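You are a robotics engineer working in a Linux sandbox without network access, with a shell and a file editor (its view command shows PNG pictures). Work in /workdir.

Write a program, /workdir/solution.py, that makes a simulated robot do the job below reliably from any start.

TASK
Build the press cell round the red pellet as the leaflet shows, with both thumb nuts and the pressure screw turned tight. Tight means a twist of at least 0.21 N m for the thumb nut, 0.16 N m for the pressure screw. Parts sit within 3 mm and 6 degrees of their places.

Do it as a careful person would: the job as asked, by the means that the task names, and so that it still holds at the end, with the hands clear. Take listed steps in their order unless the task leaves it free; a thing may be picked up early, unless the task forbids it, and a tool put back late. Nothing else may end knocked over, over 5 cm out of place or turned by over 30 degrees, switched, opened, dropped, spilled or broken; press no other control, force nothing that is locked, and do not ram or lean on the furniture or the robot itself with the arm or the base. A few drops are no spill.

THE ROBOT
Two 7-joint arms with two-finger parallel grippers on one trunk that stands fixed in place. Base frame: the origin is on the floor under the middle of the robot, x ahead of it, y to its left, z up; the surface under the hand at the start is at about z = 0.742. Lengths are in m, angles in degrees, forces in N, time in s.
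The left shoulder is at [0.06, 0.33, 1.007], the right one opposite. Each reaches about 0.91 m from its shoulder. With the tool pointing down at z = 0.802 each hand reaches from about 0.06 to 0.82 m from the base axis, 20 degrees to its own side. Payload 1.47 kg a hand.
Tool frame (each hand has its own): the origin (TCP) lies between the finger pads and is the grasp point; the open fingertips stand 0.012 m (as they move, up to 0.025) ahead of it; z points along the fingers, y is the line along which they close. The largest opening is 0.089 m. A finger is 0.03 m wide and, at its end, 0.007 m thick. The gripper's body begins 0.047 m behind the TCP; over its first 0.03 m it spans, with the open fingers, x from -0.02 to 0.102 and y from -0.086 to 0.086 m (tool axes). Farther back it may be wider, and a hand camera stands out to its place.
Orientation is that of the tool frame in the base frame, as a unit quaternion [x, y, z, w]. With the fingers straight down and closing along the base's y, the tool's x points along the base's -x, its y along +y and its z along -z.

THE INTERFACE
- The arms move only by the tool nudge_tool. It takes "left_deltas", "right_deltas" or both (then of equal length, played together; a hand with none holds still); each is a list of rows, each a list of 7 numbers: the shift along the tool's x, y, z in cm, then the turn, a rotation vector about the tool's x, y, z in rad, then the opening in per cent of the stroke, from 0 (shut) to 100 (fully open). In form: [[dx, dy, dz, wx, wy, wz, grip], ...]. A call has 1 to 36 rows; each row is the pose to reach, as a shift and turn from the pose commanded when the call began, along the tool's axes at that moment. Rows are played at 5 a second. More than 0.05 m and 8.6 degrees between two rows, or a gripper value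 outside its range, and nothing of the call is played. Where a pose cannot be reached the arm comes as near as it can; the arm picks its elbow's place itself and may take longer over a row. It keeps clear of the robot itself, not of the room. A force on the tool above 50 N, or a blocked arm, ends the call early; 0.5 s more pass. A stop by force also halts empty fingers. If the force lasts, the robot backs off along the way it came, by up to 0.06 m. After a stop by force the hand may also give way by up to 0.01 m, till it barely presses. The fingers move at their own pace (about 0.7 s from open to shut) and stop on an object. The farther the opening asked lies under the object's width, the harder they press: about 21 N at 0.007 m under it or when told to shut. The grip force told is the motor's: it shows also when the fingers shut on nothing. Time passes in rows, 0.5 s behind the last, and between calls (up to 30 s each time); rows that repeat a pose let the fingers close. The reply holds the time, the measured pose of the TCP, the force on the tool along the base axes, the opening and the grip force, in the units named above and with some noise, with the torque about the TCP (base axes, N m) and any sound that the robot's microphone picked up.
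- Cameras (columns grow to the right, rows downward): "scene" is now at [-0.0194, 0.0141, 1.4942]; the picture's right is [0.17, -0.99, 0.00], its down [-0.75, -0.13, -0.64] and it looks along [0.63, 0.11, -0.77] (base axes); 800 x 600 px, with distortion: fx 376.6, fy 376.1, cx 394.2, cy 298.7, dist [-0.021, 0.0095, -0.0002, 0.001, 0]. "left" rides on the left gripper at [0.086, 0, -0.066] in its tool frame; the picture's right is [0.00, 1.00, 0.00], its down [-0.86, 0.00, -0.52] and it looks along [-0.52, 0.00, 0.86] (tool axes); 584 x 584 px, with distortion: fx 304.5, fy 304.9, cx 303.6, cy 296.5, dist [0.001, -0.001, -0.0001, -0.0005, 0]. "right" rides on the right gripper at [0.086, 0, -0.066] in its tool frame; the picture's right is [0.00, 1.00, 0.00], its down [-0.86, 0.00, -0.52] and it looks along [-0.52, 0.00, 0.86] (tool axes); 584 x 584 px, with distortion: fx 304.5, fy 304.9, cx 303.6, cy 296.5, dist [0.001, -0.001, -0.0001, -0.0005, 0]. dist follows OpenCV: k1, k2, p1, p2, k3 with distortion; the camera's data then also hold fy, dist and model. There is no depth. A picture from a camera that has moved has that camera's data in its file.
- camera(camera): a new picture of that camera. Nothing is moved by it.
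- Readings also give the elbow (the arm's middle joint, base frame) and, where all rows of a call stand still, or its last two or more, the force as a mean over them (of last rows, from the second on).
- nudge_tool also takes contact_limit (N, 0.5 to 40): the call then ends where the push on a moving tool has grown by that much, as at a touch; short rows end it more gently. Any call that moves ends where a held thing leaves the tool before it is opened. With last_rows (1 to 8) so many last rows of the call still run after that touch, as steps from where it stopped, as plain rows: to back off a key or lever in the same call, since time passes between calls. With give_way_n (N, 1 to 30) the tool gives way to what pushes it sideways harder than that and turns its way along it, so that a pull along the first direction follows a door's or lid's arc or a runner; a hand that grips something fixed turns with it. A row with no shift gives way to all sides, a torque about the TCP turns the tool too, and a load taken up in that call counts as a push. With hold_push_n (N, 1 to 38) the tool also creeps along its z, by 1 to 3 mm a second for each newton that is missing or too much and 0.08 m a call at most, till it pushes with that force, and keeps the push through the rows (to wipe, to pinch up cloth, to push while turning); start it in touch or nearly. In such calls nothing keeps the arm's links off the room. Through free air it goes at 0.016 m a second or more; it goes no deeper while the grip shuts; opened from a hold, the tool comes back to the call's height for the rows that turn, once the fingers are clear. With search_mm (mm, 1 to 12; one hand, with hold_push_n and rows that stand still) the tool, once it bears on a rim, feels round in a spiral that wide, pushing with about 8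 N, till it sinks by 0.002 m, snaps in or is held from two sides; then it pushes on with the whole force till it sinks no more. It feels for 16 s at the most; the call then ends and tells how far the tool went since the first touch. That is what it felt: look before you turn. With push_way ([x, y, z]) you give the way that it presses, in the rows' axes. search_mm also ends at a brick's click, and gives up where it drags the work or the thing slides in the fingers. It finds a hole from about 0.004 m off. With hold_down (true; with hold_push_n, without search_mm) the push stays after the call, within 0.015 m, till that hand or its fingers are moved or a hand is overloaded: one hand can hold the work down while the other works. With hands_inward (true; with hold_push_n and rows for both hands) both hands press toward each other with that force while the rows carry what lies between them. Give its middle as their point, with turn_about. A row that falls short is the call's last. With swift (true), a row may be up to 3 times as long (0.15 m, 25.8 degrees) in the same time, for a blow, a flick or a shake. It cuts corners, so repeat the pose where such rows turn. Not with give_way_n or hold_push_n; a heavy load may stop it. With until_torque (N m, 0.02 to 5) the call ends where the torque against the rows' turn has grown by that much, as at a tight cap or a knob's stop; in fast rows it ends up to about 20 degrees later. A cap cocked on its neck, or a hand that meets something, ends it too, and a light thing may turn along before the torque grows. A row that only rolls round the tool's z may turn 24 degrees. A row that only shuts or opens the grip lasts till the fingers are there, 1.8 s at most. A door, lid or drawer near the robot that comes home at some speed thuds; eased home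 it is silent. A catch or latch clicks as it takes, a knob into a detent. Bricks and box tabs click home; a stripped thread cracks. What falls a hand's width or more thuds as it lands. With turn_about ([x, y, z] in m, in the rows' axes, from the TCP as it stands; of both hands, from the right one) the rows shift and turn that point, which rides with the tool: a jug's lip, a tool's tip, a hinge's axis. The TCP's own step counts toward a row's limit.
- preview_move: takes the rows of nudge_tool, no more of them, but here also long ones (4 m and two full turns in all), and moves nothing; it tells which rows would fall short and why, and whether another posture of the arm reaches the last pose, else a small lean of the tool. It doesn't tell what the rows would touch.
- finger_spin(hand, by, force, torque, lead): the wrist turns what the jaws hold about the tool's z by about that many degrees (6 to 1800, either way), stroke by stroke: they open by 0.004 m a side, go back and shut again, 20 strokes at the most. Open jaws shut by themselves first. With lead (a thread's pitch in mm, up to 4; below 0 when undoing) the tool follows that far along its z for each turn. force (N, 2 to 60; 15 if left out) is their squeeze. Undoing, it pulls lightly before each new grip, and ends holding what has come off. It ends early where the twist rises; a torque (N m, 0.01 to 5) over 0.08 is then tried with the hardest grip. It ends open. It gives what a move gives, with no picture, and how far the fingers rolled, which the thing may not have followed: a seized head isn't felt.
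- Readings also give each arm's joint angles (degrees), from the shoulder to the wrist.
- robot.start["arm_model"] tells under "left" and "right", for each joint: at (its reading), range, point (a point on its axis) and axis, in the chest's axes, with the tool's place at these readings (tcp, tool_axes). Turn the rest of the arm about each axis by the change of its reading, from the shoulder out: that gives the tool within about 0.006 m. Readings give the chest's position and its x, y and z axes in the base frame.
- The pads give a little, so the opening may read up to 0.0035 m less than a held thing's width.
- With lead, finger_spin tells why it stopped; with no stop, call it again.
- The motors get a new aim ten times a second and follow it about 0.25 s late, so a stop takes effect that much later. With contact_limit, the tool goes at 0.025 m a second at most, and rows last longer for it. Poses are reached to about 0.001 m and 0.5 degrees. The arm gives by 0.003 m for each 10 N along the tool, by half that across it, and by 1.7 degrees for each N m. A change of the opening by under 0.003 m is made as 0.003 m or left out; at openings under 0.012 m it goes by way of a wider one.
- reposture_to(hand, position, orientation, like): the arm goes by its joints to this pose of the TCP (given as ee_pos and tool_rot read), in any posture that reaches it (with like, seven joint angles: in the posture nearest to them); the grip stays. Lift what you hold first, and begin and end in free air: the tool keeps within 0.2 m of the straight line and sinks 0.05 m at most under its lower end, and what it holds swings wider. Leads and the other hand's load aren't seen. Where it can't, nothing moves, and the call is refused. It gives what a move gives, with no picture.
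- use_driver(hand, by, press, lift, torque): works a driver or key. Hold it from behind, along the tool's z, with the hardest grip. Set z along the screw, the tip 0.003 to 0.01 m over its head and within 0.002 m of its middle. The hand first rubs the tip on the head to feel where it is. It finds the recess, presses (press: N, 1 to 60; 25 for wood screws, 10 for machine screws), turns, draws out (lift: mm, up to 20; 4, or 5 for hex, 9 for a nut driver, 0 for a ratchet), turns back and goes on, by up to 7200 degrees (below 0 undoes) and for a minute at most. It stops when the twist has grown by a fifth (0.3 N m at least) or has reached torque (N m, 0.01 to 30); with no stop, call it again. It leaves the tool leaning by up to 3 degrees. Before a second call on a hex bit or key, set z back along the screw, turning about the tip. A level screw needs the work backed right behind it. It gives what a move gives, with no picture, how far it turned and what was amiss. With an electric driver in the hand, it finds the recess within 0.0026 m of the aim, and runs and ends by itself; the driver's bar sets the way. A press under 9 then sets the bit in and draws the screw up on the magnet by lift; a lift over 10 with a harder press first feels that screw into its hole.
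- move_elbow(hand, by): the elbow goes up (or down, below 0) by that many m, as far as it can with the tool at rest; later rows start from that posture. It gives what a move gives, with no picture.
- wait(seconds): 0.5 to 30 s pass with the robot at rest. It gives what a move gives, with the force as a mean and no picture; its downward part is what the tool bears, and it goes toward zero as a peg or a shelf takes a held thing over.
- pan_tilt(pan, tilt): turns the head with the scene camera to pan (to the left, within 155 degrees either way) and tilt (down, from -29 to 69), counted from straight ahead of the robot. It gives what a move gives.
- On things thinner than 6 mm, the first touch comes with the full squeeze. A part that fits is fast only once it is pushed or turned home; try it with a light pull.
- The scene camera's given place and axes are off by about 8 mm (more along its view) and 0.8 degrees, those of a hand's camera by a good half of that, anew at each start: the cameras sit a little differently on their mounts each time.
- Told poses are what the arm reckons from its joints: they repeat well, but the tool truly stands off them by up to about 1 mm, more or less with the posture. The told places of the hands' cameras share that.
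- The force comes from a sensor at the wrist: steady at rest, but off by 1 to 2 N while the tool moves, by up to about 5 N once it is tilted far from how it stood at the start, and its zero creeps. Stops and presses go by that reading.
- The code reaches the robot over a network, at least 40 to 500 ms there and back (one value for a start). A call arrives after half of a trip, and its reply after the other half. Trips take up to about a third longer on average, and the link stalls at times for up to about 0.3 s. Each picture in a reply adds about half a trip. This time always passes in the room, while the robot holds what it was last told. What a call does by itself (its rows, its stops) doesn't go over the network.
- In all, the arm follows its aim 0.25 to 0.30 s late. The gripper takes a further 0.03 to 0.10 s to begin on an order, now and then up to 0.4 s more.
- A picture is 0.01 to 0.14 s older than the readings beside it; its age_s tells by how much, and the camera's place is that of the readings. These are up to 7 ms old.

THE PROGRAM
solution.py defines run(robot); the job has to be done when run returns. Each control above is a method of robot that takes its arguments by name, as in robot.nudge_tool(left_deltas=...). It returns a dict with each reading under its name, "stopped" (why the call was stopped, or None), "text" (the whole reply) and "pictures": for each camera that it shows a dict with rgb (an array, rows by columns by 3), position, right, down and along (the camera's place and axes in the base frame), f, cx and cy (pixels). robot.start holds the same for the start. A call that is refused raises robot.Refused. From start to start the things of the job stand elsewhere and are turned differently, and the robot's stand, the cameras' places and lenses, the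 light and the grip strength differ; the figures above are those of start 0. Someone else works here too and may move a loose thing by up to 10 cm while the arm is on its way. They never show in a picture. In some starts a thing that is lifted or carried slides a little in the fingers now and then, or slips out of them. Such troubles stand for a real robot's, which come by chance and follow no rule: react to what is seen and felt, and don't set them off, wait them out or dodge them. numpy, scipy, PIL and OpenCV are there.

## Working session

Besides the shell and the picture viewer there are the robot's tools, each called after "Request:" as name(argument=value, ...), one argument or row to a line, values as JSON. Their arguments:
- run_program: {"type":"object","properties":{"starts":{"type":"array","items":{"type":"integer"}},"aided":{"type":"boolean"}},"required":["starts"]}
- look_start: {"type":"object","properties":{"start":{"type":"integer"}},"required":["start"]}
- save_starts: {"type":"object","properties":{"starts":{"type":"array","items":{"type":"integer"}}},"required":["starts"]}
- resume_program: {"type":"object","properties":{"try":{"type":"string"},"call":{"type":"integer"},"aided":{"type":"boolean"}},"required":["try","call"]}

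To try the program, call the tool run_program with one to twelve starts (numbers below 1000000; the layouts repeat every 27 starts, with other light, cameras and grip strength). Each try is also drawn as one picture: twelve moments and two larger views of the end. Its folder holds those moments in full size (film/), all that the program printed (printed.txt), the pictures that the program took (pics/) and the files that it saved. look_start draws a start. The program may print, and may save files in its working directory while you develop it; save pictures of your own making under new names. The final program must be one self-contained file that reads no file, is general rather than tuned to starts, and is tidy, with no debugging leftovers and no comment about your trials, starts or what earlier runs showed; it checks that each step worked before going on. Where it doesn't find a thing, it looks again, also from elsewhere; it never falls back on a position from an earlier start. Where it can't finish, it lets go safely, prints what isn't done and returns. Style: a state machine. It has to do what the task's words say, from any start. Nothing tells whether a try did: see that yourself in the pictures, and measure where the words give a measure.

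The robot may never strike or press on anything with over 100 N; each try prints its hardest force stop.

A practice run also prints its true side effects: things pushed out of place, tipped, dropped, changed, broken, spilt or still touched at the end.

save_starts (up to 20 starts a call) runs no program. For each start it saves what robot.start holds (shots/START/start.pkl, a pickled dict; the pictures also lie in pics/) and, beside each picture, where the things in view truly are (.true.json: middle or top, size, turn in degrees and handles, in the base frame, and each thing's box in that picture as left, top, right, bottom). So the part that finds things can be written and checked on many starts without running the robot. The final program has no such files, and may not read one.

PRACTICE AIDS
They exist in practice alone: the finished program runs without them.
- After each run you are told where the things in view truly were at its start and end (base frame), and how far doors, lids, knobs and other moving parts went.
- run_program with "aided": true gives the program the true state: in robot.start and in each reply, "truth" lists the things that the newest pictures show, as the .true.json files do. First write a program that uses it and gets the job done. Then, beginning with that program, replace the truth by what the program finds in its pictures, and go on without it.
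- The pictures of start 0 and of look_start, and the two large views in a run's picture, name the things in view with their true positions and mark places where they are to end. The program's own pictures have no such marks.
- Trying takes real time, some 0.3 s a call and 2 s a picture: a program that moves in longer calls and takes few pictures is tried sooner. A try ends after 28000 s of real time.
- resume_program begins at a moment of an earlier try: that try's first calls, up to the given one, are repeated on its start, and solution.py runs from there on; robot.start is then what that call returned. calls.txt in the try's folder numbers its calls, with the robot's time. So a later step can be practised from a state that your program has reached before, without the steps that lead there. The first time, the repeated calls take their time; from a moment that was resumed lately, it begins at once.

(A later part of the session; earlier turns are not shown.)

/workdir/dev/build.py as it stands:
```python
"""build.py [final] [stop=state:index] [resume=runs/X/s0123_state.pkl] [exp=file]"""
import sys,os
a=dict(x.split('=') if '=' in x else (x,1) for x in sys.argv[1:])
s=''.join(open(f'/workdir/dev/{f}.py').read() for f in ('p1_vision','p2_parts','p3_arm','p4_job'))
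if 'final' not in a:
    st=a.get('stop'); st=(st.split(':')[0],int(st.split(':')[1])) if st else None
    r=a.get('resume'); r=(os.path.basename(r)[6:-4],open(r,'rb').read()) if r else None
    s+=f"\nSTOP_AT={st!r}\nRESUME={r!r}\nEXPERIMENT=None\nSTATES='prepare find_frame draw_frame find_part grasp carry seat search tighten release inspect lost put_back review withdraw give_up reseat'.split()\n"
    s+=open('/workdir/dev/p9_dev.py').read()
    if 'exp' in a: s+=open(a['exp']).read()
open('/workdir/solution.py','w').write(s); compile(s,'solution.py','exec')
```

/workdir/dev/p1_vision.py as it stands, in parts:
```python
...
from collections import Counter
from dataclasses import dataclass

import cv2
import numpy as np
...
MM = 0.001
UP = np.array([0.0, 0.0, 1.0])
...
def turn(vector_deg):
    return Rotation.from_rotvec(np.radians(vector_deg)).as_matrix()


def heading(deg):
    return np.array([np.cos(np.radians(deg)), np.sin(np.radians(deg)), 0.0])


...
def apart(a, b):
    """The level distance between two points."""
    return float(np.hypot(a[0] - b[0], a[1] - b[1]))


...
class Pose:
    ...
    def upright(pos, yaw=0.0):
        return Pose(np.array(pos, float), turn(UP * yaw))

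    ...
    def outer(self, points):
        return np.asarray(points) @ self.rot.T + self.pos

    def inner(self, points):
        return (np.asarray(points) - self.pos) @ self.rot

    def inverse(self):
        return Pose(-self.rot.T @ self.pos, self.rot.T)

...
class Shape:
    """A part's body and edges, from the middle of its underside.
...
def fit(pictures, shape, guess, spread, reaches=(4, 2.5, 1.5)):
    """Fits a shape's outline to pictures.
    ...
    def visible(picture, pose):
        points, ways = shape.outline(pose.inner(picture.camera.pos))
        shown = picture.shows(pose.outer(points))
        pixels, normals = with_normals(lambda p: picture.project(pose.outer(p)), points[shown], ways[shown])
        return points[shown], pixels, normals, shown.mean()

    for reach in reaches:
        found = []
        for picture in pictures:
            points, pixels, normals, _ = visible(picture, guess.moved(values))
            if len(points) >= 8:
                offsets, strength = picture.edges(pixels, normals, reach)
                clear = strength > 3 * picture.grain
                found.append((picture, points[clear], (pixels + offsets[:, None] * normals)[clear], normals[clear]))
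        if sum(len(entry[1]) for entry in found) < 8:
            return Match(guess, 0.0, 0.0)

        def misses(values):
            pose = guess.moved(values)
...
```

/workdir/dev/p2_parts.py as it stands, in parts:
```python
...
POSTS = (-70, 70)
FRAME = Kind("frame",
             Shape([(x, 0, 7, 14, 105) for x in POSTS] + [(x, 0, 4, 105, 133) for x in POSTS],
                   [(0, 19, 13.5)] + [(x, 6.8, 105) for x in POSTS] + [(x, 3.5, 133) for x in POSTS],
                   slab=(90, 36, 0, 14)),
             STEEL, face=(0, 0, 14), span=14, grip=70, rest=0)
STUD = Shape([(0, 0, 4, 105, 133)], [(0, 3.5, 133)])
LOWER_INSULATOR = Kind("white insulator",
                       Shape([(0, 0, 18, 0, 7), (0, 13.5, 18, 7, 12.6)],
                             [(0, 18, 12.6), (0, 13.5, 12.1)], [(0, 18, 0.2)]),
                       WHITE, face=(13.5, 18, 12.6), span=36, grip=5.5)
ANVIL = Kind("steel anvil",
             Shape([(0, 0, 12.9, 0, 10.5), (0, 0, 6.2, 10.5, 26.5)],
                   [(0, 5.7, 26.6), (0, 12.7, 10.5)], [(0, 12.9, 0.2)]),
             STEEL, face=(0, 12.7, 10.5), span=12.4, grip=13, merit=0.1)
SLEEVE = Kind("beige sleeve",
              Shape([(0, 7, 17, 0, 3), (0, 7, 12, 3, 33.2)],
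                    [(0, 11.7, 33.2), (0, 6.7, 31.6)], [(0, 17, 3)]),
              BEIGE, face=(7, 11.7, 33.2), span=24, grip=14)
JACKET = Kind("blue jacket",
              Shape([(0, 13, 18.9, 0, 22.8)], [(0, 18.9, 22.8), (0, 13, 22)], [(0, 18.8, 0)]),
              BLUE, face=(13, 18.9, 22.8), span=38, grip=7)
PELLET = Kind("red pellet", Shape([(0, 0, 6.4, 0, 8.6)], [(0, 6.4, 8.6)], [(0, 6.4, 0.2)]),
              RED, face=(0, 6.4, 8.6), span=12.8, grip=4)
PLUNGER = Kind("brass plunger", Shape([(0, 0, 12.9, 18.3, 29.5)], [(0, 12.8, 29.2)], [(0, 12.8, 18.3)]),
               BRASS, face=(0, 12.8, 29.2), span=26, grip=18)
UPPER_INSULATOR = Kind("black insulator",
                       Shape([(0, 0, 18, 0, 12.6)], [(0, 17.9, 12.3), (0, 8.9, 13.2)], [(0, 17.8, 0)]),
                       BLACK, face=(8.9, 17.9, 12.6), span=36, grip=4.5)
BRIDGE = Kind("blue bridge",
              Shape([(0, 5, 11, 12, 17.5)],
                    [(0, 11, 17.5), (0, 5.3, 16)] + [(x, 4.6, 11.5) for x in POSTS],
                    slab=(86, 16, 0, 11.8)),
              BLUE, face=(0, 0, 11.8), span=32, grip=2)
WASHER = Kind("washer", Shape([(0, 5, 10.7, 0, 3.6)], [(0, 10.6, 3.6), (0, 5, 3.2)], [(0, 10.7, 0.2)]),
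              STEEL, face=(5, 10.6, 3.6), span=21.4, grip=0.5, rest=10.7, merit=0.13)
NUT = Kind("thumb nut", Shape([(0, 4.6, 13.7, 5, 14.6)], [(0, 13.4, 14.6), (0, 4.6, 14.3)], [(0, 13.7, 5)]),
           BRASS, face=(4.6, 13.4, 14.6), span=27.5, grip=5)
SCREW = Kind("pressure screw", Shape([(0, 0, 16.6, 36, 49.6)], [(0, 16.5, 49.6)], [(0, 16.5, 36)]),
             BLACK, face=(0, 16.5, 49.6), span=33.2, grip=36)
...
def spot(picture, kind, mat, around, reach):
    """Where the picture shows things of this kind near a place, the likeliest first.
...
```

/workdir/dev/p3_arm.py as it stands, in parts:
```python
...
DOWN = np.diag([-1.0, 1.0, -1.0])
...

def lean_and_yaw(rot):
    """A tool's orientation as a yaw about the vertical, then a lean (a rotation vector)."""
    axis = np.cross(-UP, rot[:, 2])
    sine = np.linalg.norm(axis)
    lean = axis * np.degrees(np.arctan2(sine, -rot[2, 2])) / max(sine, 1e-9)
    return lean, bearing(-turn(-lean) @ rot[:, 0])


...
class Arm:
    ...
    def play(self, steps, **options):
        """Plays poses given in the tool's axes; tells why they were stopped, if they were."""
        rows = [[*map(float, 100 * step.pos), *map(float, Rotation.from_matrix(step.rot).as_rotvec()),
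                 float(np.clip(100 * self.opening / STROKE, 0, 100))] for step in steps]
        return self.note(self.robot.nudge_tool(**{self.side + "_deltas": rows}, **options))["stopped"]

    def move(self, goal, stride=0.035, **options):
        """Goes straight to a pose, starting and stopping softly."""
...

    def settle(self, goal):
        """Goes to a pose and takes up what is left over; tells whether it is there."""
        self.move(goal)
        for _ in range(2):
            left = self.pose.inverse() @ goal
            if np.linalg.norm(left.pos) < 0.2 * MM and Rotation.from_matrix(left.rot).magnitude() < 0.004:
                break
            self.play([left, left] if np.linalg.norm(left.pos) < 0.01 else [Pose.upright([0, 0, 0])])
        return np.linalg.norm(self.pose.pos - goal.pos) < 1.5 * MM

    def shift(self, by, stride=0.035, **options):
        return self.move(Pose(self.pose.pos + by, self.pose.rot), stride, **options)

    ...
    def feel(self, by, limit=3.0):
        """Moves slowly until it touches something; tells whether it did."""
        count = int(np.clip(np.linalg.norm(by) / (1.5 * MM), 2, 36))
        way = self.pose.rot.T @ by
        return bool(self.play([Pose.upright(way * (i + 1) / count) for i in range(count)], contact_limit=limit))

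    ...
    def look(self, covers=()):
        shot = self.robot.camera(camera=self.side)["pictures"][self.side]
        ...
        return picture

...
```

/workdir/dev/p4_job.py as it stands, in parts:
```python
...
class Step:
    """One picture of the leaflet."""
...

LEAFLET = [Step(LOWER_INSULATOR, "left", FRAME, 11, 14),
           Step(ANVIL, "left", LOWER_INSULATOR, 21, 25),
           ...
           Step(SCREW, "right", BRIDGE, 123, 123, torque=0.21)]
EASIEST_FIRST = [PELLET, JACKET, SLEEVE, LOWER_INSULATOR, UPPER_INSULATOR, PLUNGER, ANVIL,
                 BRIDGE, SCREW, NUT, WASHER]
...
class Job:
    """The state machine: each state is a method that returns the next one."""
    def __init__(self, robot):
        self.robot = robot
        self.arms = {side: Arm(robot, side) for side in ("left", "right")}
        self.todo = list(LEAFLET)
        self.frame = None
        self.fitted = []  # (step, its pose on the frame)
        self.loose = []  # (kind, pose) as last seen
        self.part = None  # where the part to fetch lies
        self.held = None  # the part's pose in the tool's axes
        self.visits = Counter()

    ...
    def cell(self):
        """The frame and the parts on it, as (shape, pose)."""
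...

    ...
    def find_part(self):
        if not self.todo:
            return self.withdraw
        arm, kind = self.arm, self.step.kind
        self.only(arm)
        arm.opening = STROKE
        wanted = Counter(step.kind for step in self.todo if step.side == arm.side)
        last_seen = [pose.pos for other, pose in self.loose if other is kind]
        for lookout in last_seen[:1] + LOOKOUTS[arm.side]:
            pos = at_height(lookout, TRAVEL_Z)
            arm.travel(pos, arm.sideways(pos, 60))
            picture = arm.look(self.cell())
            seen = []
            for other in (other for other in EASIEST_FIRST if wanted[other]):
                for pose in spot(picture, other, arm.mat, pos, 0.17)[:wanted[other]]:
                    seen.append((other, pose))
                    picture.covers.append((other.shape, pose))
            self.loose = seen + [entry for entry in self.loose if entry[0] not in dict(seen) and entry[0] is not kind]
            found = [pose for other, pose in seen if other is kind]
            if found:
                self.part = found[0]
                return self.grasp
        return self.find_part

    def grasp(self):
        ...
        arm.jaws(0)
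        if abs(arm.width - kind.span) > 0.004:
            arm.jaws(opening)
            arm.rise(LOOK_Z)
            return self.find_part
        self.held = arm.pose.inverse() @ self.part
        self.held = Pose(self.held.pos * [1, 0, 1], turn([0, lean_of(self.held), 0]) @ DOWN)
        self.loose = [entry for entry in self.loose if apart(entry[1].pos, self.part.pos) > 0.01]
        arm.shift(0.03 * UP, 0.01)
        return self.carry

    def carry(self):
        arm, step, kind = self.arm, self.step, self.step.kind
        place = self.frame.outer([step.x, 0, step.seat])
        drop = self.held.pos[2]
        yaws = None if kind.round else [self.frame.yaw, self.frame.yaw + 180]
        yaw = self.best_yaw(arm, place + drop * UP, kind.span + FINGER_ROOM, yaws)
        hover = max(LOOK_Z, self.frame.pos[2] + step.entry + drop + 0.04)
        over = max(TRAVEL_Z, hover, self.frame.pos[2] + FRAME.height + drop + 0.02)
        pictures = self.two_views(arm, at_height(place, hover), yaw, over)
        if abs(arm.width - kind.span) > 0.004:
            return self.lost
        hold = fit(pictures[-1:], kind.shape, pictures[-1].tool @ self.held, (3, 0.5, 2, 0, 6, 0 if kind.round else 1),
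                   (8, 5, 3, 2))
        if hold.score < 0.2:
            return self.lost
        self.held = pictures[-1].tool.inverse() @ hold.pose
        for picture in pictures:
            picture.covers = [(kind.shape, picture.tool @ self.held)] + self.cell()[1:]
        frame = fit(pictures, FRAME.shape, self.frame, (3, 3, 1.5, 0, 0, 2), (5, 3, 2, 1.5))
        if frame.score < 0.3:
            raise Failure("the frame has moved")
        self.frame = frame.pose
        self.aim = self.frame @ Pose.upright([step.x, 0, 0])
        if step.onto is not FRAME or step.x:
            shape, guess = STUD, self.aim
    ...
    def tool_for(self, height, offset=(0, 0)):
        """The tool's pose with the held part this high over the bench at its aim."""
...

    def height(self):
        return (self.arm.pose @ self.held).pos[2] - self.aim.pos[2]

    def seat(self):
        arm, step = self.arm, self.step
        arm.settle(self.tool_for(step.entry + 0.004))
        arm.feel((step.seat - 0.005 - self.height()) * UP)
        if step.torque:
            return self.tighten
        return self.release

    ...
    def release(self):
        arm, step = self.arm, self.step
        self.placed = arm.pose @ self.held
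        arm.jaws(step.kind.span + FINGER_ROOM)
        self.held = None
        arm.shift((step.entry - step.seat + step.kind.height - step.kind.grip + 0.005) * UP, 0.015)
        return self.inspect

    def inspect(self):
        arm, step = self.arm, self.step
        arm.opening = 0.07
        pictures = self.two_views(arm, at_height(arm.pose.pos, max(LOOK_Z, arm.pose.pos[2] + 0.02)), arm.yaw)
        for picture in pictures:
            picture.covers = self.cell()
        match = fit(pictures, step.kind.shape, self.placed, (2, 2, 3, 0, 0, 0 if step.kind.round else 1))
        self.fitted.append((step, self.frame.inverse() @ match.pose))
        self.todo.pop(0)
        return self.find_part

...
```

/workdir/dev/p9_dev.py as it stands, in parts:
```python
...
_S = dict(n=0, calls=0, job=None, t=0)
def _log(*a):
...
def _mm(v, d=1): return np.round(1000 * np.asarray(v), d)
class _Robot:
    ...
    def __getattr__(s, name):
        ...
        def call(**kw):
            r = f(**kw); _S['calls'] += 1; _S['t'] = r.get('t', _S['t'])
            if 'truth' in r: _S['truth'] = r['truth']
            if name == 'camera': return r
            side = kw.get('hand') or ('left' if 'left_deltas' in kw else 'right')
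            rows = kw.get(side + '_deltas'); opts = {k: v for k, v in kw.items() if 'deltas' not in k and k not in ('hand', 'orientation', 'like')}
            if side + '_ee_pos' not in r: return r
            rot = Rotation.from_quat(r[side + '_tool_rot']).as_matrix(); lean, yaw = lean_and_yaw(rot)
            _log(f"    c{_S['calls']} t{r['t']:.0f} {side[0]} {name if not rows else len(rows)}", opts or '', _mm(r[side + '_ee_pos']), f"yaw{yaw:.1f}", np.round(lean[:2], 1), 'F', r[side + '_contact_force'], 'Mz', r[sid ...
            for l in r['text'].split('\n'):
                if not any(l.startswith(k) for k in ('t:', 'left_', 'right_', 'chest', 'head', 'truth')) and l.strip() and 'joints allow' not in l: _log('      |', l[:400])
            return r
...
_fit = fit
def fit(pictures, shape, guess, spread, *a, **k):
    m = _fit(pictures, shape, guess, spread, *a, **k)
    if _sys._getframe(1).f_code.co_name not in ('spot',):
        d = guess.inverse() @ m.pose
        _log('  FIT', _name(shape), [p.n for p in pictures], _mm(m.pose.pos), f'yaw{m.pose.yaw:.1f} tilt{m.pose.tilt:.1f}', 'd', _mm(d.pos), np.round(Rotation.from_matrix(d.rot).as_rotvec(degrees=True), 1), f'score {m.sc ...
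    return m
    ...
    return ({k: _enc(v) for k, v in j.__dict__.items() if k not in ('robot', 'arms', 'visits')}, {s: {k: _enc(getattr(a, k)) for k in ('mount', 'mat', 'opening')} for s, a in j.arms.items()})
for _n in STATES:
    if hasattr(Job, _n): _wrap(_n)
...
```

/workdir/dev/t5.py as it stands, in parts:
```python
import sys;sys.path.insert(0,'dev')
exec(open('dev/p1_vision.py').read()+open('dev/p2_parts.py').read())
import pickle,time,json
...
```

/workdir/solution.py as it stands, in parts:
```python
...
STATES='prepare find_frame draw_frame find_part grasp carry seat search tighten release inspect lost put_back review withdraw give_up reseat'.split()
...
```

View /workdir/pics/m.png

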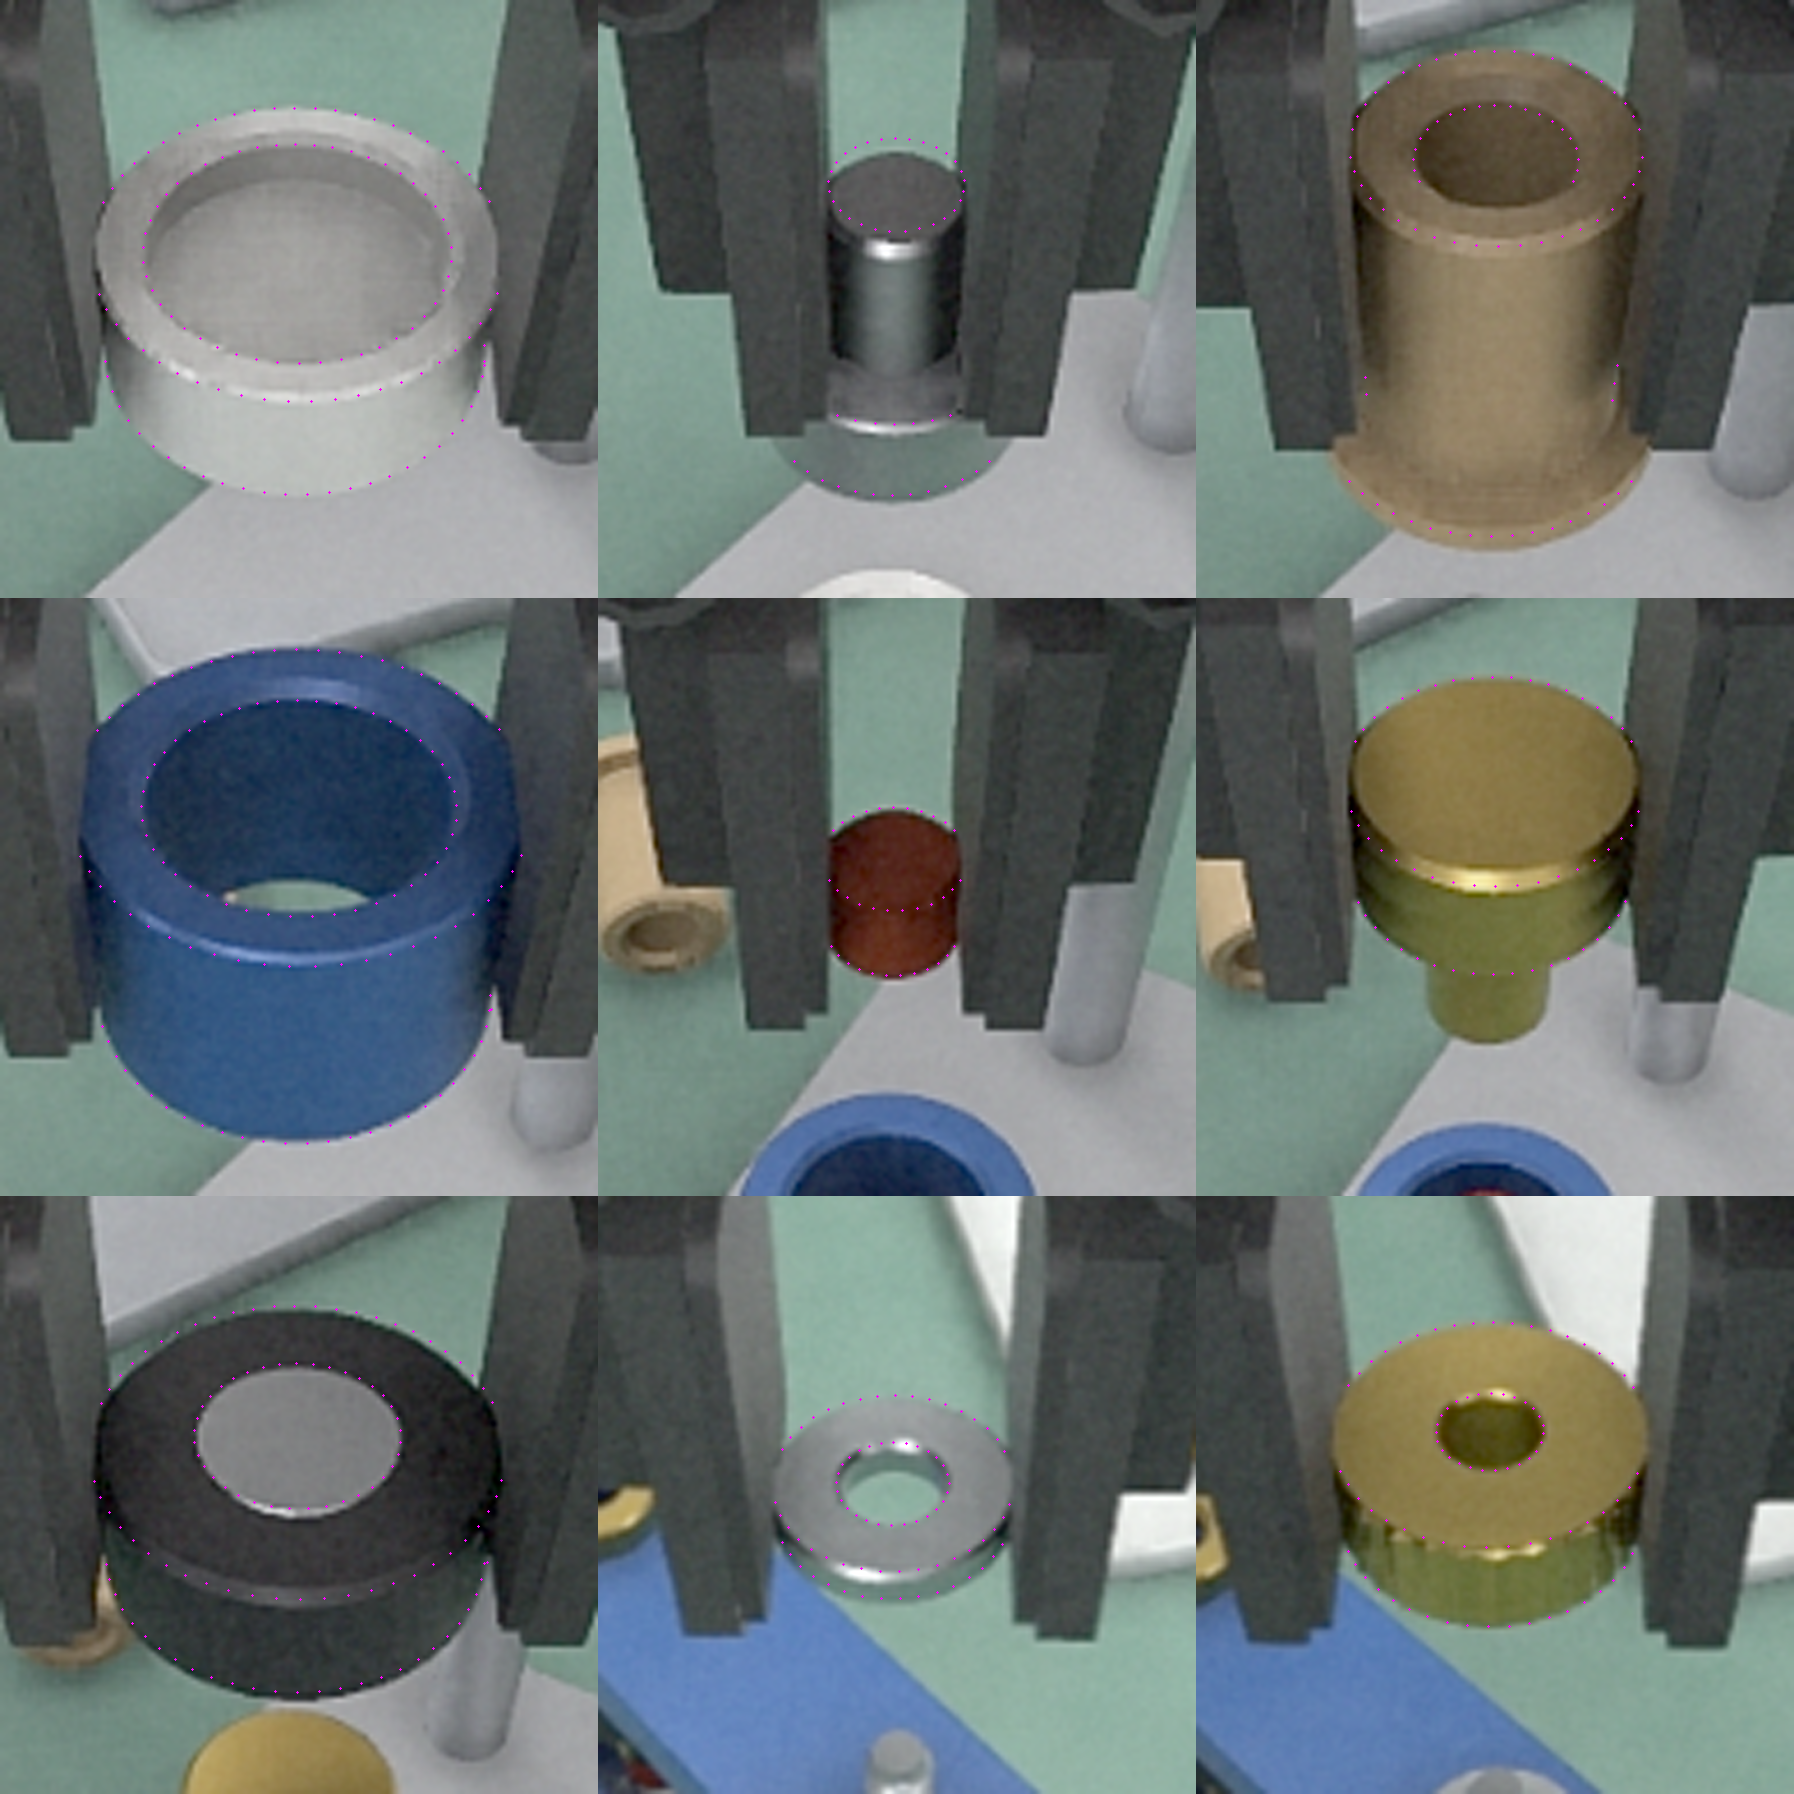

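```bash
cd /workdir; python3 - <<'E'
def sub(f,*pairs):
    s=open(f).read()
    for a,b in pairs:
        assert s.count(a)==1,(f,a,s.count(a)); s=s.replace(a,b)
    open(f,'w').write(s)
sub('dev/p2_parts.py',
('''Shape([(x, 0, 7, 14, 105) for x in POSTS] + [(x, 0, 4, 105, 133) for x in POSTS],
                   [(0, 19, 13.5)] + [(x, 6.8, 105) for x in POSTS] + [(x, 3.5, 133) for x in POSTS],
                   slab=(90, 36, 0, 14)),
             STEEL, face=(0, 0, 14)''','''Shape([(x, 0, 7, 14.7, 105.7) for x in POSTS] + [(x, 0, 4, 105.7, 133.7) for x in POSTS],
                   [(0, 19, 14.2)] + [(x, 6.8, 105.7) for x in POSTS] + [(x, 3.5, 133.7) for x in POSTS],
                   slab=(90, 36, 0.7, 14.7)),
             STEEL, face=(0, 0, 14.7)'''),
('STUD = Shape([(0, 0, 4, 105, 133)], [(0, 3.5, 133)])','STUD = Shape([(0, 0, 4, 122, 133.7)], [(0, 3.5, 133.7)])'),
('[(0, 5.7, 26.6), (0, 12.7, 10.5)], [(0, 12.9, 0.2)]','[(0, 6.0, 25.9), (0, 12.7, 10.3)], [(0, 12.9, 0.2)]'),
('[(0, 6.7, 31.6)]','[(0, 6.7, 31.6)]') if 0 else ('[(0, 17, 3)])','[(0, 16.8, 3), (0, 17, 0.2)])'),
('Shape([(0, 0, 12.9, 18.3, 29.5)], [(0, 12.8, 29.2)], [(0, 12.8, 18.3)]),','\n               Shape([(0, 0, 12.9, 18.3, 29.5), (0, 0, 6.3, 0, 18.3)],\n                     [(0, 12.8, 29.2)], [(0, 12.8, 18.3), (0, 6.2, 0.4)]),'),
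('Shape([(0, 0, 16.6, 36, 49.6)], [(0, 16.5, 49.6)], [(0, 16.5, 36)]),','\n             Shape([(0, 0, 16.6, 36, 49.6), (0, 0, 4.8, 0, 36)], [(0, 16.5, 49.6)], [(0, 16.5, 36)]),'),
('rest=10.7, merit=0.13','rest=10.7, merit=0.15'),
)
s=open('dev/p2_parts.py').read().replace(', \n',',\n'); open('dev/p2_parts.py','w').write(s)
s=open('dev/p3_arm.py').read()
a=s.index('    def settle('); b=s.index('    def shift(')
s=s[:a]+'''    def settle(self, goal, marks=FINGERTIPS):
        """Goes to a pose, then trims it for the marks (points in the tool's axes) to stand right.

        The arm moves in whole steps along and about the base's axes, so a
        slight lean serves as the fine adjustment.  Tells whether it got there.
        """
        self.move(goal)
        for _ in range(3):
            levers = marks @ self.pose.rot.T
            misses = (self.pose.pos + levers - goal.outer(marks)
                      + TRIMS[:, None, :3] + np.cross(TRIMS[:, None, 3:], levers))
            costs = ((misses * [1, 1, 0.3]) ** 2).sum(2).mean(1) + (0.15 * MM) ** 2 * TRIMS.any(1)
            trim = TRIMS[np.argmin(costs)]
            if not trim.any():
                break
            local = trim.reshape(2, 3) @ self.pose.rot
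            self.play([Pose(local[0], turn(np.degrees(local[1])))] * 2)
        return np.linalg.norm(self.pose.pos - goal.pos) < 2.5 * MM

'''+s[b:]
s=s.replace('''

def lean_and_yaw''','''FINGERTIPS = np.array([(-15, 0, 24), (15, 0, 24), (0, 0, -20)]) * MM
TRIMS = (np.array(list(product((0, -1, 1, -2, 2), repeat=6)))
         * np.repeat([MM, np.radians(0.5)], 3))


def lean_and_yaw''')
open('dev/p3_arm.py','w').write(s)
sub('dev/p1_vision.py',('from dataclasses import dataclass\n','from dataclasses import dataclass\nfrom itertools import product\n'))
s=open('dev/p4_job.py').read()
a=s.index('LEAFLET = '); b=s.index('EASIEST_FIRST')
s=s[:a]+'''LEAFLET = [Step(LOWER_INSULATOR, "left", FRAME, 11.5, 15),
           Step(ANVIL, "left", LOWER_INSULATOR, 20.3, 25),
           Step(SLEEVE, "left", ANVIL, 31.5, 47.5),
           Step(JACKET, "left", SLEEVE, 35, 65.5),
           Step(PELLET, "left", SLEEVE, 62, 65.5),
           Step(PLUNGER, "left", SLEEVE, 57.5, 65.5),
           Step(UPPER_INSULATOR, "left", PLUNGER, 82.5, 88),
           Step(BRIDGE, "right", FRAME, 106, 134),
           *(Step(WASHER, "right", FRAME, 118, 134, x) for x in POSTS),
           *(Step(NUT, "right", FRAME, 128, 134, x, torque=0.27) for x in POSTS),
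           Step(SCREW, "right", BRIDGE, 118, 124, torque=0.21)]
'''+s[b:]
open('dev/p4_job.py','w').write(s)
sub('dev/p4_job.py',
('''        hold = fit(pictures[-1:], kind.shape, pictures[-1].tool @ self.held, (3, 0.5, 2, 0, 6, 0 if kind.round else 1),
                   (8, 5, 3, 2))
        if hold.score < 0.2:
            return self.lost
        self.held = pictures[-1].tool.inverse() @ hold.pose
''','''        if not self.see_hold(pictures[-1]):
            return self.lost
'''),
('''    def carry(self):
''','''    def see_hold(self, picture):
        """Measures how the part sits in the fingers now; tells whether it is there."""
        kind = self.step.kind
        spread = (1, 0.3, 1, 0, 3, 0 if kind.round else 0.5)
        best, best_merit = None, -1.0
        for along, down in product((0, -2, 2, -4, 4), (0, 2, 4, 6, 8, 10)):
            slid = Pose(self.held.pos + np.array([along, 0, down]) * MM, self.held.rot)
            match = fit([picture], kind.shape, picture.tool @ slid, spread, (4, 2.5, 1.5))
            merit = match.score - 0.02 * abs(along) - 0.03 * (down > 0)
            if merit > best_merit:
                best, best_merit = match, merit
        if best.score > 0.25:
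            self.held = picture.tool.inverse() @ best.pose
        return best.score > 0.25

    def carry(self):
'''),
('''        arm.shift(0.03 * UP, 0.01)
''','''        arm.shift(0.03 * UP, 0.01)
        if not self.see_hold(arm.look()):
            return self.lost
'''),
('''        arm.settle(self.tool_for(step.entry + 0.004))
''','''        arm.settle(self.tool_for(step.entry + 0.003), self.marks())
'''),
('''    def height(self):''','''    def marks(self):
        """The points of the held part that have to be in line with its guide, in the tool's axes."""
        if self.step.kind.round:
            return self.held.outer(np.array([(0, 0, 0), (0, 0, 0), (-3, 0, 20), (3, 0, 20)]) * MM)
        return self.held.outer(np.array([(x, 0, z) for x in POSTS for z in (0, 12)]) * MM)

    def height(self):'''),
('''                for pose in spot(picture, other, arm.mat, pos, 0.17)[:wanted[other]]:''','''                for pose in [pose for pose in spot(picture, other, arm.mat, pos, 0.17)
                             if all(apart(pose.pos, p) > 0.01 for p in self.emptied)][:wanted[other]]:'''),
('''        self.visits = Counter()''','''        self.emptied = []
        self.visits = Counter()'''),
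('''        arm.shift(0.03 * UP, 0.01)
''','''        self.emptied.append(self.part.pos)
        arm.shift(0.03 * UP, 0.01)
'''),
('''            for picture in pictures:
                picture.covers = [cover for cover in picture.covers if cover[0] is not shape]
''','''            for picture in pictures:
                picture.covers = picture.covers[:1] + [cover for cover in self.cell() if cover[0] not in (shape, FRAME.shape)]
'''),
('''        self.fitted.append((step, self.frame.inverse() @ match.pose))''','''        self.fitted.append((step, self.frame.inverse() @ match.pose if match.score > 0.3 else Pose.upright([step.x, 0, step.seat])))'''),
('''        self.placed = arm.pose @ self.held
''','''        self.placed = self.aim @ Pose.upright([0, 0, step.seat])
'''),
)
sub('dev/p9_dev.py',("not in ('spot',)","not in ('spot', 'see_hold')"),
("for _n in STATES:","""_sh = Job.see_hold
def _sh2(s, p):
    before = s.held; r = _sh(s, p); d = s.held.pos - before.pos
    tr = _S.get('truth'); tr = (tr['things'] if isinstance(tr, dict) else tr) or []
    tt = [(_mm(p.tool.inner(t['centre']) + [0, 0, t['size'][2] / 2]), t['tilt']) for t in tr if s.step.kind.name in t['name'] and np.linalg.norm(t['centre'] - p.tool.pos) < 0.055]
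    _log('  HOLD', r, p.n, _mm(s.held.pos), 'moved', _mm(d), np.round(Rotation.from_matrix(s.held.rot @ DOWN).as_rotvec(degrees=True), 1), 'score %.2f' % _fit([p], s.step.kind.shape, p.tool @ s.held, (.01, 0, 0, 0, 0, 0), (2,)).score, 'true', *tt)
    return r
Job.see_hold = _sh2
for _n in STATES:"""),
("if l.strip()" if 0 else "and 'joints allow' not in l:","and 'joints allow' not in l and 'commanded pose now' not in l:"),
("r['stopped'] or '')","(r['stopped'] or '').split(';')[0].replace('the force on the tool changed by as much as was asked','touch'))"))
E
cat > dev/e2.py <<'E'
def _seat(s):
    arm, step = s.arm, s.step
    _log('SEAT', step.kind.name)
    if not step.torque and not (step.kind is WASHER and step.x > 0):
        for off,ang in ((0,0),(0.8,30),(0.8,200),(1.3,120),(1.3,290),(2.0,60),(2.8,250)):
            o=off*MM*heading(ang)[:2]
            arm.settle(s.tool_for(step.entry+0.003,o), s.marks())
            e0=_mm(s.aim.inner((arm.pose@s.held).pos)[:2])
            depth=max(step.seat-0.002,step.entry-0.010)
            arm.feel((depth-s.height())*UP); h1=s.height(); msg=''
            if h1>max(step.seat+0.0015,step.entry-0.006):
                arm.feel((depth-s.height())*UP,8); msg='8N: %.1f'%(1000*s.height())
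            if s.height()>max(step.seat+0.0015,step.entry-0.006):
                arm.play([Pose.upright([0,0,0])]*2,hold_push_n=6,search_mm=4); msg+=' search: %.1f at %s'%(1000*s.height(),_mm(s.aim.inner((arm.pose@s.held).pos)[:2]))
            _log('  TRY',step.kind.name,off,'got',e0,'3N: %.1f'%(1000*h1),msg,'seat',step.seat*1000,'entry',step.entry*1000)
            arm.shift((step.entry+0.004-s.height())*UP,0.005)
            if msg: s.see_hold(arm.look())
    arm.settle(s.tool_for(step.entry+0.003), s.marks())
    arm.feel((step.seat-0.003-s.height())*UP)
    if not step.torque and s.height()>step.seat+0.002:
        arm.play([Pose.upright([0,0,0])]*2,hold_push_n=6,search_mm=4)
    _log('  FINAL %.1f'%(1000*s.height()))
    return s.tighten if step.torque else s.release
_seat.__name__='seat'; Job.seat=_seat
E
python3 dev/build.py exp=dev/e2.py && python3 -c "import solution"
```

```text
(no output)
```

Request:
run_program(
  starts=[1],
  aided=true,
)

```text
start 1: the program ran to its end; ended at 929 s after 406 calls; force stops 0; side effects: none; picture: runs/011_start1/film.png
truly, at the start (base frame, m): press cell frame middle [0.624, 0.031, 0.809], turned -149.0 degrees; white insulator middle [0.576, 0.32, 0.753], turned -92.0 degrees; steel anvil middle [0.64, 0.38, 0.759], turned -92.0 degrees; beige sleeve middle [0.574, 0.258, 0.763], turned -92.0 degrees; blue jacket middle [0.702, 0.378, 0.758], turned -92.0 degrees; red pellet middle [0.638, 0.318, 0.751], turned -92.0 degrees; brass plunger middle [0.698, 0.254, 0.761], turned -92.0 degrees; black insulator middle [0.578, 0.382, 0.753], turned -92.0 degrees; blue bridge middle [0.705, -0.17, 0.755], turned -90.0 degrees; thick washer middle [0.643, -0.108, 0.755], turned -90.0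 degrees; thick washer middle [0.643, -0.17, 0.755], turned -90.0 degrees; thumb nut middle [0.585, -0.108, 0.753], turned 90.0 degrees; thumb nut middle [0.585, -0.17, 0.753], turned 90.0 degrees; pressure screw middle [0.643, -0.232, 0.771], turned 90.0 degrees; white clamp tray middle [0.645, -0.17, 0.753], turned -90.0 degrees; grey piston tray middle [0.638, 0.318, 0.75], turned -92.0 degrees
truly, at the end (base frame, m): press cell frame middle [0.494, 0.014, 0.809], turned -169.0 degrees; white insulator middle [0.494, 0.015, 0.761], turned -112.0 degrees; steel anvil middle [0.494, 0.016, 0.776], turned 157.0 degrees; beige sleeve middle [0.495, 0.016, 0.792], turned -125.0 degrees; blue jacket middle [0.641, 0.384, 0.758], turned -92.0 degrees; red pellet middle [0.638, 0.318, 0.751], turned -92.0 degrees; brass plunger middle [0.698, 0.254, 0.761], turned -92.0 degrees; black insulator middle [0.578, 0.382, 0.753], turned -92.0 degrees; blue bridge middle [0.705, -0.17, 0.755], turned -90.0 degrees; thick washer middle [0.643, -0.108, 0.755], turned -90.0 degrees; thick washer middle [0.643, -0.17, 0.755], turned -90.0 degrees; thumb nut middle [0.585, -0.108, 0.753], turned 90.0 degrees; thumb nut middle [0.585, -0.17, 0.753], turned 90.0 degrees; pressure screw middle [0.643, -0.232, 0.771], turned 90.0 degrees; grey piston tray middle [0.638, 0.318, 0.75], turned -92.0 degrees; white clamp tray middle [0.645, -0.17, 0.753], turned -90.0 degrees
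Stopped: no progress in 'find_part'
Not done: blue jacket, red pellet, brass plunger, black insulator, blue bridge, washer, washer, thumb nut, thumb nut, pressure screw
```

```bash
cd /workdir; grep -E 'TRY|FINAL|HOLD|fitted|      \||END|GIVE|Trace|Error' runs/011_start1/log.txt | cut -c1-260
```

```text
  HOLD True 17 [ 0.1  0.  29.6] moved [-0.   0.   0.2] [-0.  -0.1 -0. ] score 0.69 true (array([ 0.1,  0.5, 29.7]), 0)
  HOLD True 19 [-0.   0.  29.7] moved [-0.1 -0.   0.1] [-0.  -0.1  0. ] score 0.60 true (array([-0.2, -0.2, 29.7]), 0)
      | the left tool went since the first touch: [-0.0024, 0.0006, -0.0002]
      | stopped in row 2 (left hand): it sank and bears again, or is held from two sides; the commanded pose is now the measured one
  TRY white insulator 0 got [ 0.2 -0.4] 3N: 13.2 8N: 13.1 search: 13.1 at [-0.8  1.2] seat 11.5 entry 15.0
  HOLD True 20 [ 0.1  0.  29.7] moved [ 0.1 -0.  -0.1] [-0.   0.2  0. ] score 0.72 true (array([-0. ,  0.8, 29. ]), 0)
      | the left tool went since the first touch: [-0.0016, 0.0004, -0.0002]
      | stopped in row 2 (left hand): it sank and bears again, or is held from two sides; the commanded pose is now the measured one
  TRY white insulator 0.8 got [0.7 0.3] 3N: 16.9 8N: 16.0 search: 13.2 at [-0.2  1.4] seat 11.5 entry 15.0
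  HOLD True 21 [ 0.1  0.  29.6] moved [-0.   0.  -0.1] [ 0.  -0.4  0. ] score 0.73 true (array([-0.7,  0.4, 30.3]), 1)
      | the left tool went since the first touch: [-0.0029, 0.0002, 0.0]
  TRY white insulator 0.8 got [-0.2  0.1] 3N: 16.3 8N: 15.9 search: 13.0 at [-1.1  2.6] seat 11.5 entry 15.0
  HOLD True 22 [-1.1 -0.1 30.6] moved [-1.2 -0.1  1. ] [ 0.  -0.2  0. ] score 0.63 true (array([-0.2,  0.7, 30. ]), 1)
      | the left tool went since the first touch: [-0.0037, 0.0007, -0.0039]
      | stopped in row 2 (left hand): it sank and bears again, or is held from two sides; the commanded pose is now the measured one
  TRY white insulator 1.3 got [-0.8  1.4] 3N: 16.2 8N: 16.2 search: 12.3 at [-2.   3.6] seat 11.5 entry 15.0
  HOLD True 23 [-0.6 -0.1 30.3] moved [ 0.5  0.  -0.3] [ 0.  -0.2  0. ] score 0.68 true (array([ 0.1,  0.1, 29.6]), 1)
      | the left tool went since the first touch: [-0.0065, 0.0008, -0.004]
      | stopped in row 2 (left hand): it sank and bears again, or is held from two sides; the commanded pose is now the measured one
  TRY white insulator 1.3 got [ 0.4 -1.1] 3N: 16.6 8N: 16.6 search: 12.5 at [-2.9  3.4] seat 11.5 entry 15.0
  HOLD True 24 [-0.3 -0.  29.9] moved [ 0.3  0.  -0.4] [ 0.  -0.5  0. ] score 0.72 true (array([ 0.1,  0.2, 30.2]), 0)
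      | the left tool went since the first touch: [-0.0047, -0.0019, -0.0039]
      | stopped in row 2 (left hand): it sank and bears again, or is held from two sides; the commanded pose is now the measured one
  TRY white insulator 2.0 got [0.9 1.6] 3N: 16.8 8N: 16.8 search: 12.7 at [-3.3  3.5] seat 11.5 entry 15.0
  HOLD True 25 [-0.2 -0.  29.7] moved [ 0.1  0.  -0.2] [ 0.  -0.7  0. ] score 0.69 true (array([-0. , -0.1, 29.9]), 1)
      | the left tool went since the first touch: [0.0009, 0.0003, -0.0001]
  TRY white insulator 2.8 got [-0.6 -2.4] 3N: 17.2 8N: 17.1 search: 17.0 at [ 0.2 -4.2] seat 11.5 entry 15.0
  HOLD True 26 [-0.1 -0.  29.6] moved [ 0.   0.  -0.1] [ 0.  -0.8 -0. ] score 0.74 true (array([-0.1,  0.5, 29.8]), 1)
      | the left tool went since the first touch: [-0.0054, 0.0001, -0.0038]
      | stopped in row 2 (left hand): it sank and bears again, or is held from two sides; the commanded pose is now the measured one
  FINAL 13.2
  fitted white insulator [-0.1 -0.1 11.7]
  HOLD True 35 [ 0.5 -0.  38.9] moved [-0.2 -0.  -0.3] [ 0.   2.6 -0. ] score 0.65 true (array([-0.2,  0.3, 37.8]), 0)
  HOLD True 37 [-0.3 -0.1 39.6] moved [-0.8 -0.1  0.7] [-0.   2.6  0. ] score 0.56 true (array([ 0.8, -0. , 38.1]), 0)
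      | the left tool went since the first touch: [-0.0061, 0.0012, -0.005]
      | stopped in row 2 (left hand): it sank and bears again, or is held from two sides; the commanded pose is now the measured one
  TRY steel anvil 0 got [ 0.2 -0.2] 3N: 25.7 8N: 25.5 search: 20.6 at [-1.5  3.8] seat 20.3 entry 25.0
  HOLD True 38 [ 0.4 -0.1 39.7] moved [0.8 0.  0.1] [-0.   5.1  0. ] score 0.79 true (array([-0.1,  0.3, 38. ]), 2)
      | the left tool went since the first touch: [-0.005, 0.0001, -0.0043]
      | stopped in row 2 (left hand): it sank and bears again, or is held from two sides; the commanded pose is now the measured one
  TRY steel anvil 0.8 got [-0.1  0.8] 3N: 25.4 8N: 25.4 search: 20.8 at [-2.8  3.9] seat 20.3 entry 25.0
  HOLD True 39 [ 0.7 -0.1 39.7] moved [ 0.3 -0.   0. ] [-0.   5.7 -0. ] score 0.81 true (array([ 0.1,  0.5, 38.3]), 2)
      | the left tool went since the first touch: [-0.0055, 0.0017, -0.0045]
      | stopped in row 2 (left hand): it sank and bears again, or is held from two sides; the commanded pose is now the measured one
  TRY steel anvil 0.8 got [-0.7 -0.2] 3N: 25.8 8N: 25.7 search: 21.0 at [-2.6  4.3] seat 20.3 entry 25.0
  HOLD True 40 [ 0.9 -0.1 39.6] moved [ 0.1 -0.  -0. ] [-0.   6.2 -0. ] score 0.81 true (array([ 0.8,  0.8, 38.2]), 3)
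      | the left tool went since the first touch: [-0.005, 0.0005, -0.004]
      | stopped in row 2 (left hand): it sank and bears again, or is held from two sides; the commanded pose is now the measured one
  TRY steel anvil 1.3 got [-0.7  1.4] 3N: 25.1 8N: 24.9 search: 21.0 at [-2.7  4.3] seat 20.3 entry 25.0
  HOLD True 41 [ 1.  -0.1 39.6] moved [ 0.1 -0.  -0. ] [-0.   6.4 -0. ] score 0.78 true (array([ 0.3,  0.7, 38.3]), 3)
      | the left tool went since the first touch: [-0.0067, 0.0015, -0.0046]
      | stopped in row 2 (left hand): it sank and bears again, or is held from two sides; the commanded pose is now the measured one
  TRY steel anvil 1.3 got [ 0.2 -1.2] 3N: 25.9 8N: 25.8 search: 21.1 at [-3.   4.4] seat 20.3 entry 25.0
  HOLD True 42 [ 1.  -0.1 39.6] moved [ 0. -0. -0.] [-0.   6.4 -0. ] score 0.80 true (array([ 0.8,  0.1, 38.3]), 3)
      | the left tool went since the first touch: [-0.0052, -0.0039, -0.0032]
  TRY steel anvil 2.0 got [1.1 2.1] 3N: 24.9 8N: 25.0 search: 21.7 at [-4.8  2.5] seat 20.3 entry 25.0
  HOLD True 43 [ 0.4 -0.1 39.4] moved [-0.6 -0.  -0.2] [-0.   3.8  0. ] score 0.77 true (array([ 0.9,  0.4, 38.2]), 9)
      | the left tool went since the first touch: [-0.0036, 0.0035, -0.0051]
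      | stopped in row 2 (left hand): it sank and bears again, or is held from two sides; the commanded pose is now the measured one
  TRY steel anvil 2.8 got [-1.2 -2.4] 3N: 26.1 8N: 25.9 search: 20.8 at [-1.3  1.6] seat 20.3 entry 25.0
  HOLD True 44 [ 0.4 -0.1 39.2] moved [-0.  -0.  -0.2] [-0.   4.5  0. ] score 0.77 true (array([ 0.5, -0. , 38.2]), 2)
      | the left tool went since the first touch: [-0.0062, 0.001, -0.004]
      | stopped in row 2 (left hand): it sank and bears again, or is held from two sides; the commanded pose is now the measured one
  FINAL 21.1
  fitted steel anvil [ 0.   0.  20.3]
  HOLD True 50 [ 0.2  0.  39.2] moved [0.2 0.  0. ] [0.  0.7 0. ] score 0.64 true (array([-0.5,  0.3, 39.6]), 0)
  HOLD True 52 [-0.   0.  39.6] moved [-0.2 -0.   0.5] [ 0.   1.2 -0. ] score 0.70 true (array([ 0.4,  0.3, 39.3]), 0)
      | the left tool went since the first touch: [-0.0027, 0.0039, -0.0147]
      | stopped in row 2 (left hand): it sank and bears again, or is held from two sides; the commanded pose is now the measured one
  TRY beige sleeve 0 got [ 0.  -0.1] 3N: 48.2 8N: 48.0 search: 33.1 at [0.6 3.3] seat 31.5 entry 47.5
  HOLD True 53 [ 0.7 -0.1 39.2] moved [ 0.8 -0.1 -0.5] [0.  2.7 0. ] score 0.63 true (array([ 0. ,  0.4, 39.3]), 2)
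      | the left tool went since the first touch: [-0.0028, 0.002, -0.0148]
      | stopped in row 2 (left hand): it sank and bears again, or is held from two sides; the commanded pose is now the measured one
  TRY beige sleeve 0.8 got [0.1 0.8] 3N: 48.2 8N: 48.2 search: 33.2 at [-0.3  3.1] seat 31.5 entry 47.5
  HOLD True 54 [ 1.  -0.1 39. ] moved [ 0.3  0.  -0.2] [0. 3. 0.] score 0.63 true (array([ 0.5,  0.1, 38.7]), 0)
      | the left tool went since the first touch: [-0.0027, 0.0031, -0.0147]
      | stopped in row 2 (left hand): it sank and bears again, or is held from two sides; the commanded pose is now the measured one
  TRY beige sleeve 0.8 got [-0.9 -0.5] 3N: 48.4 8N: 48.5 search: 33.6 at [-0.6  3.3] seat 31.5 entry 47.5
  HOLD True 55 [ 1.2 -0.  38.9] moved [ 0.1  0.  -0.1] [0.  3.1 0. ] score 0.67 true (array([-0.3,  0.3, 39.7]), 1)
      | the left tool went since the first touch: [-0.0001, -0.0001, -0.0132]
      | stopped in row 2 (left hand): it sank and bears again, or is held from two sides; the commanded pose is now the measured one
  TRY beige sleeve 1.3 got [-0.8  1.1] 3N: 47.6 8N: 47.2 search: 33.7 at [-1.6  0.3] seat 31.5 entry 47.5
  HOLD True 56 [ 1.2 -0.  38.9] moved [ 0.1 -0.   0. ] [0.  3.3 0. ] score 0.62 true (array([ 0.2,  1. , 39.2]), 1)
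      | the left tool went since the first touch: [0.0045, 0.0036, -0.0001]
  TRY beige sleeve 1.3 got [ 0.4 -1.2] 3N: 48.5 8N: 48.5 search: 48.2 at [ 5.7 -3.3] seat 31.5 entry 47.5
  HOLD True 57 [ 1.5 -0.1 38.8] moved [ 0.3 -0.  -0.1] [ 0.   4.2 -0. ] score 0.67 true (array([ 0.1,  0.1, 38. ]), 2)
      | the left tool went since the first touch: [-0.0024, 0.0002, -0.0149]
      | stopped in row 2 (left hand): it sank and bears again, or is held from two sides; the commanded pose is now the measured one
  TRY beige sleeve 2.0 got [0.9 1.8] 3N: 48.7 8N: 48.6 search: 33.5 at [-0.7  3.3] seat 31.5 entry 47.5
  HOLD True 58 [ 1.5 -0.1 38.8] moved [ 0.1  0.  -0. ] [-0.   4.3 -0. ] score 0.60 true (array([ 0.7,  0.2, 38.9]), 1)
      | the left tool went since the first touch: [0.0005, -0.0005, 0.0]
  TRY beige sleeve 2.8 got [-1.  -1.9] 3N: 48.6 8N: 48.6 search: 48.4 at [-1.2 -3.4] seat 31.5 entry 47.5
  HOLD True 59 [ 1.6 -0.1 38.8] moved [ 0.1 -0.  -0. ] [-0.   4.4 -0. ] score 0.68 true (array([ 0.3, -0.1, 39. ]), 2)
      | the left tool went since the first touch: [-0.0022, 0.002, -0.0149]
      | stopped in row 2 (left hand): it sank and bears again, or is held from two sides; the commanded pose is now the measured one
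  FINAL 33.5
  fitted beige sleeve [-1.5  1.2 32.4]
GIVE_UP blue jacket c406 t928 no progress in 'find_part'
END 406 calls 90 pics t 927.8 cpu 25
```

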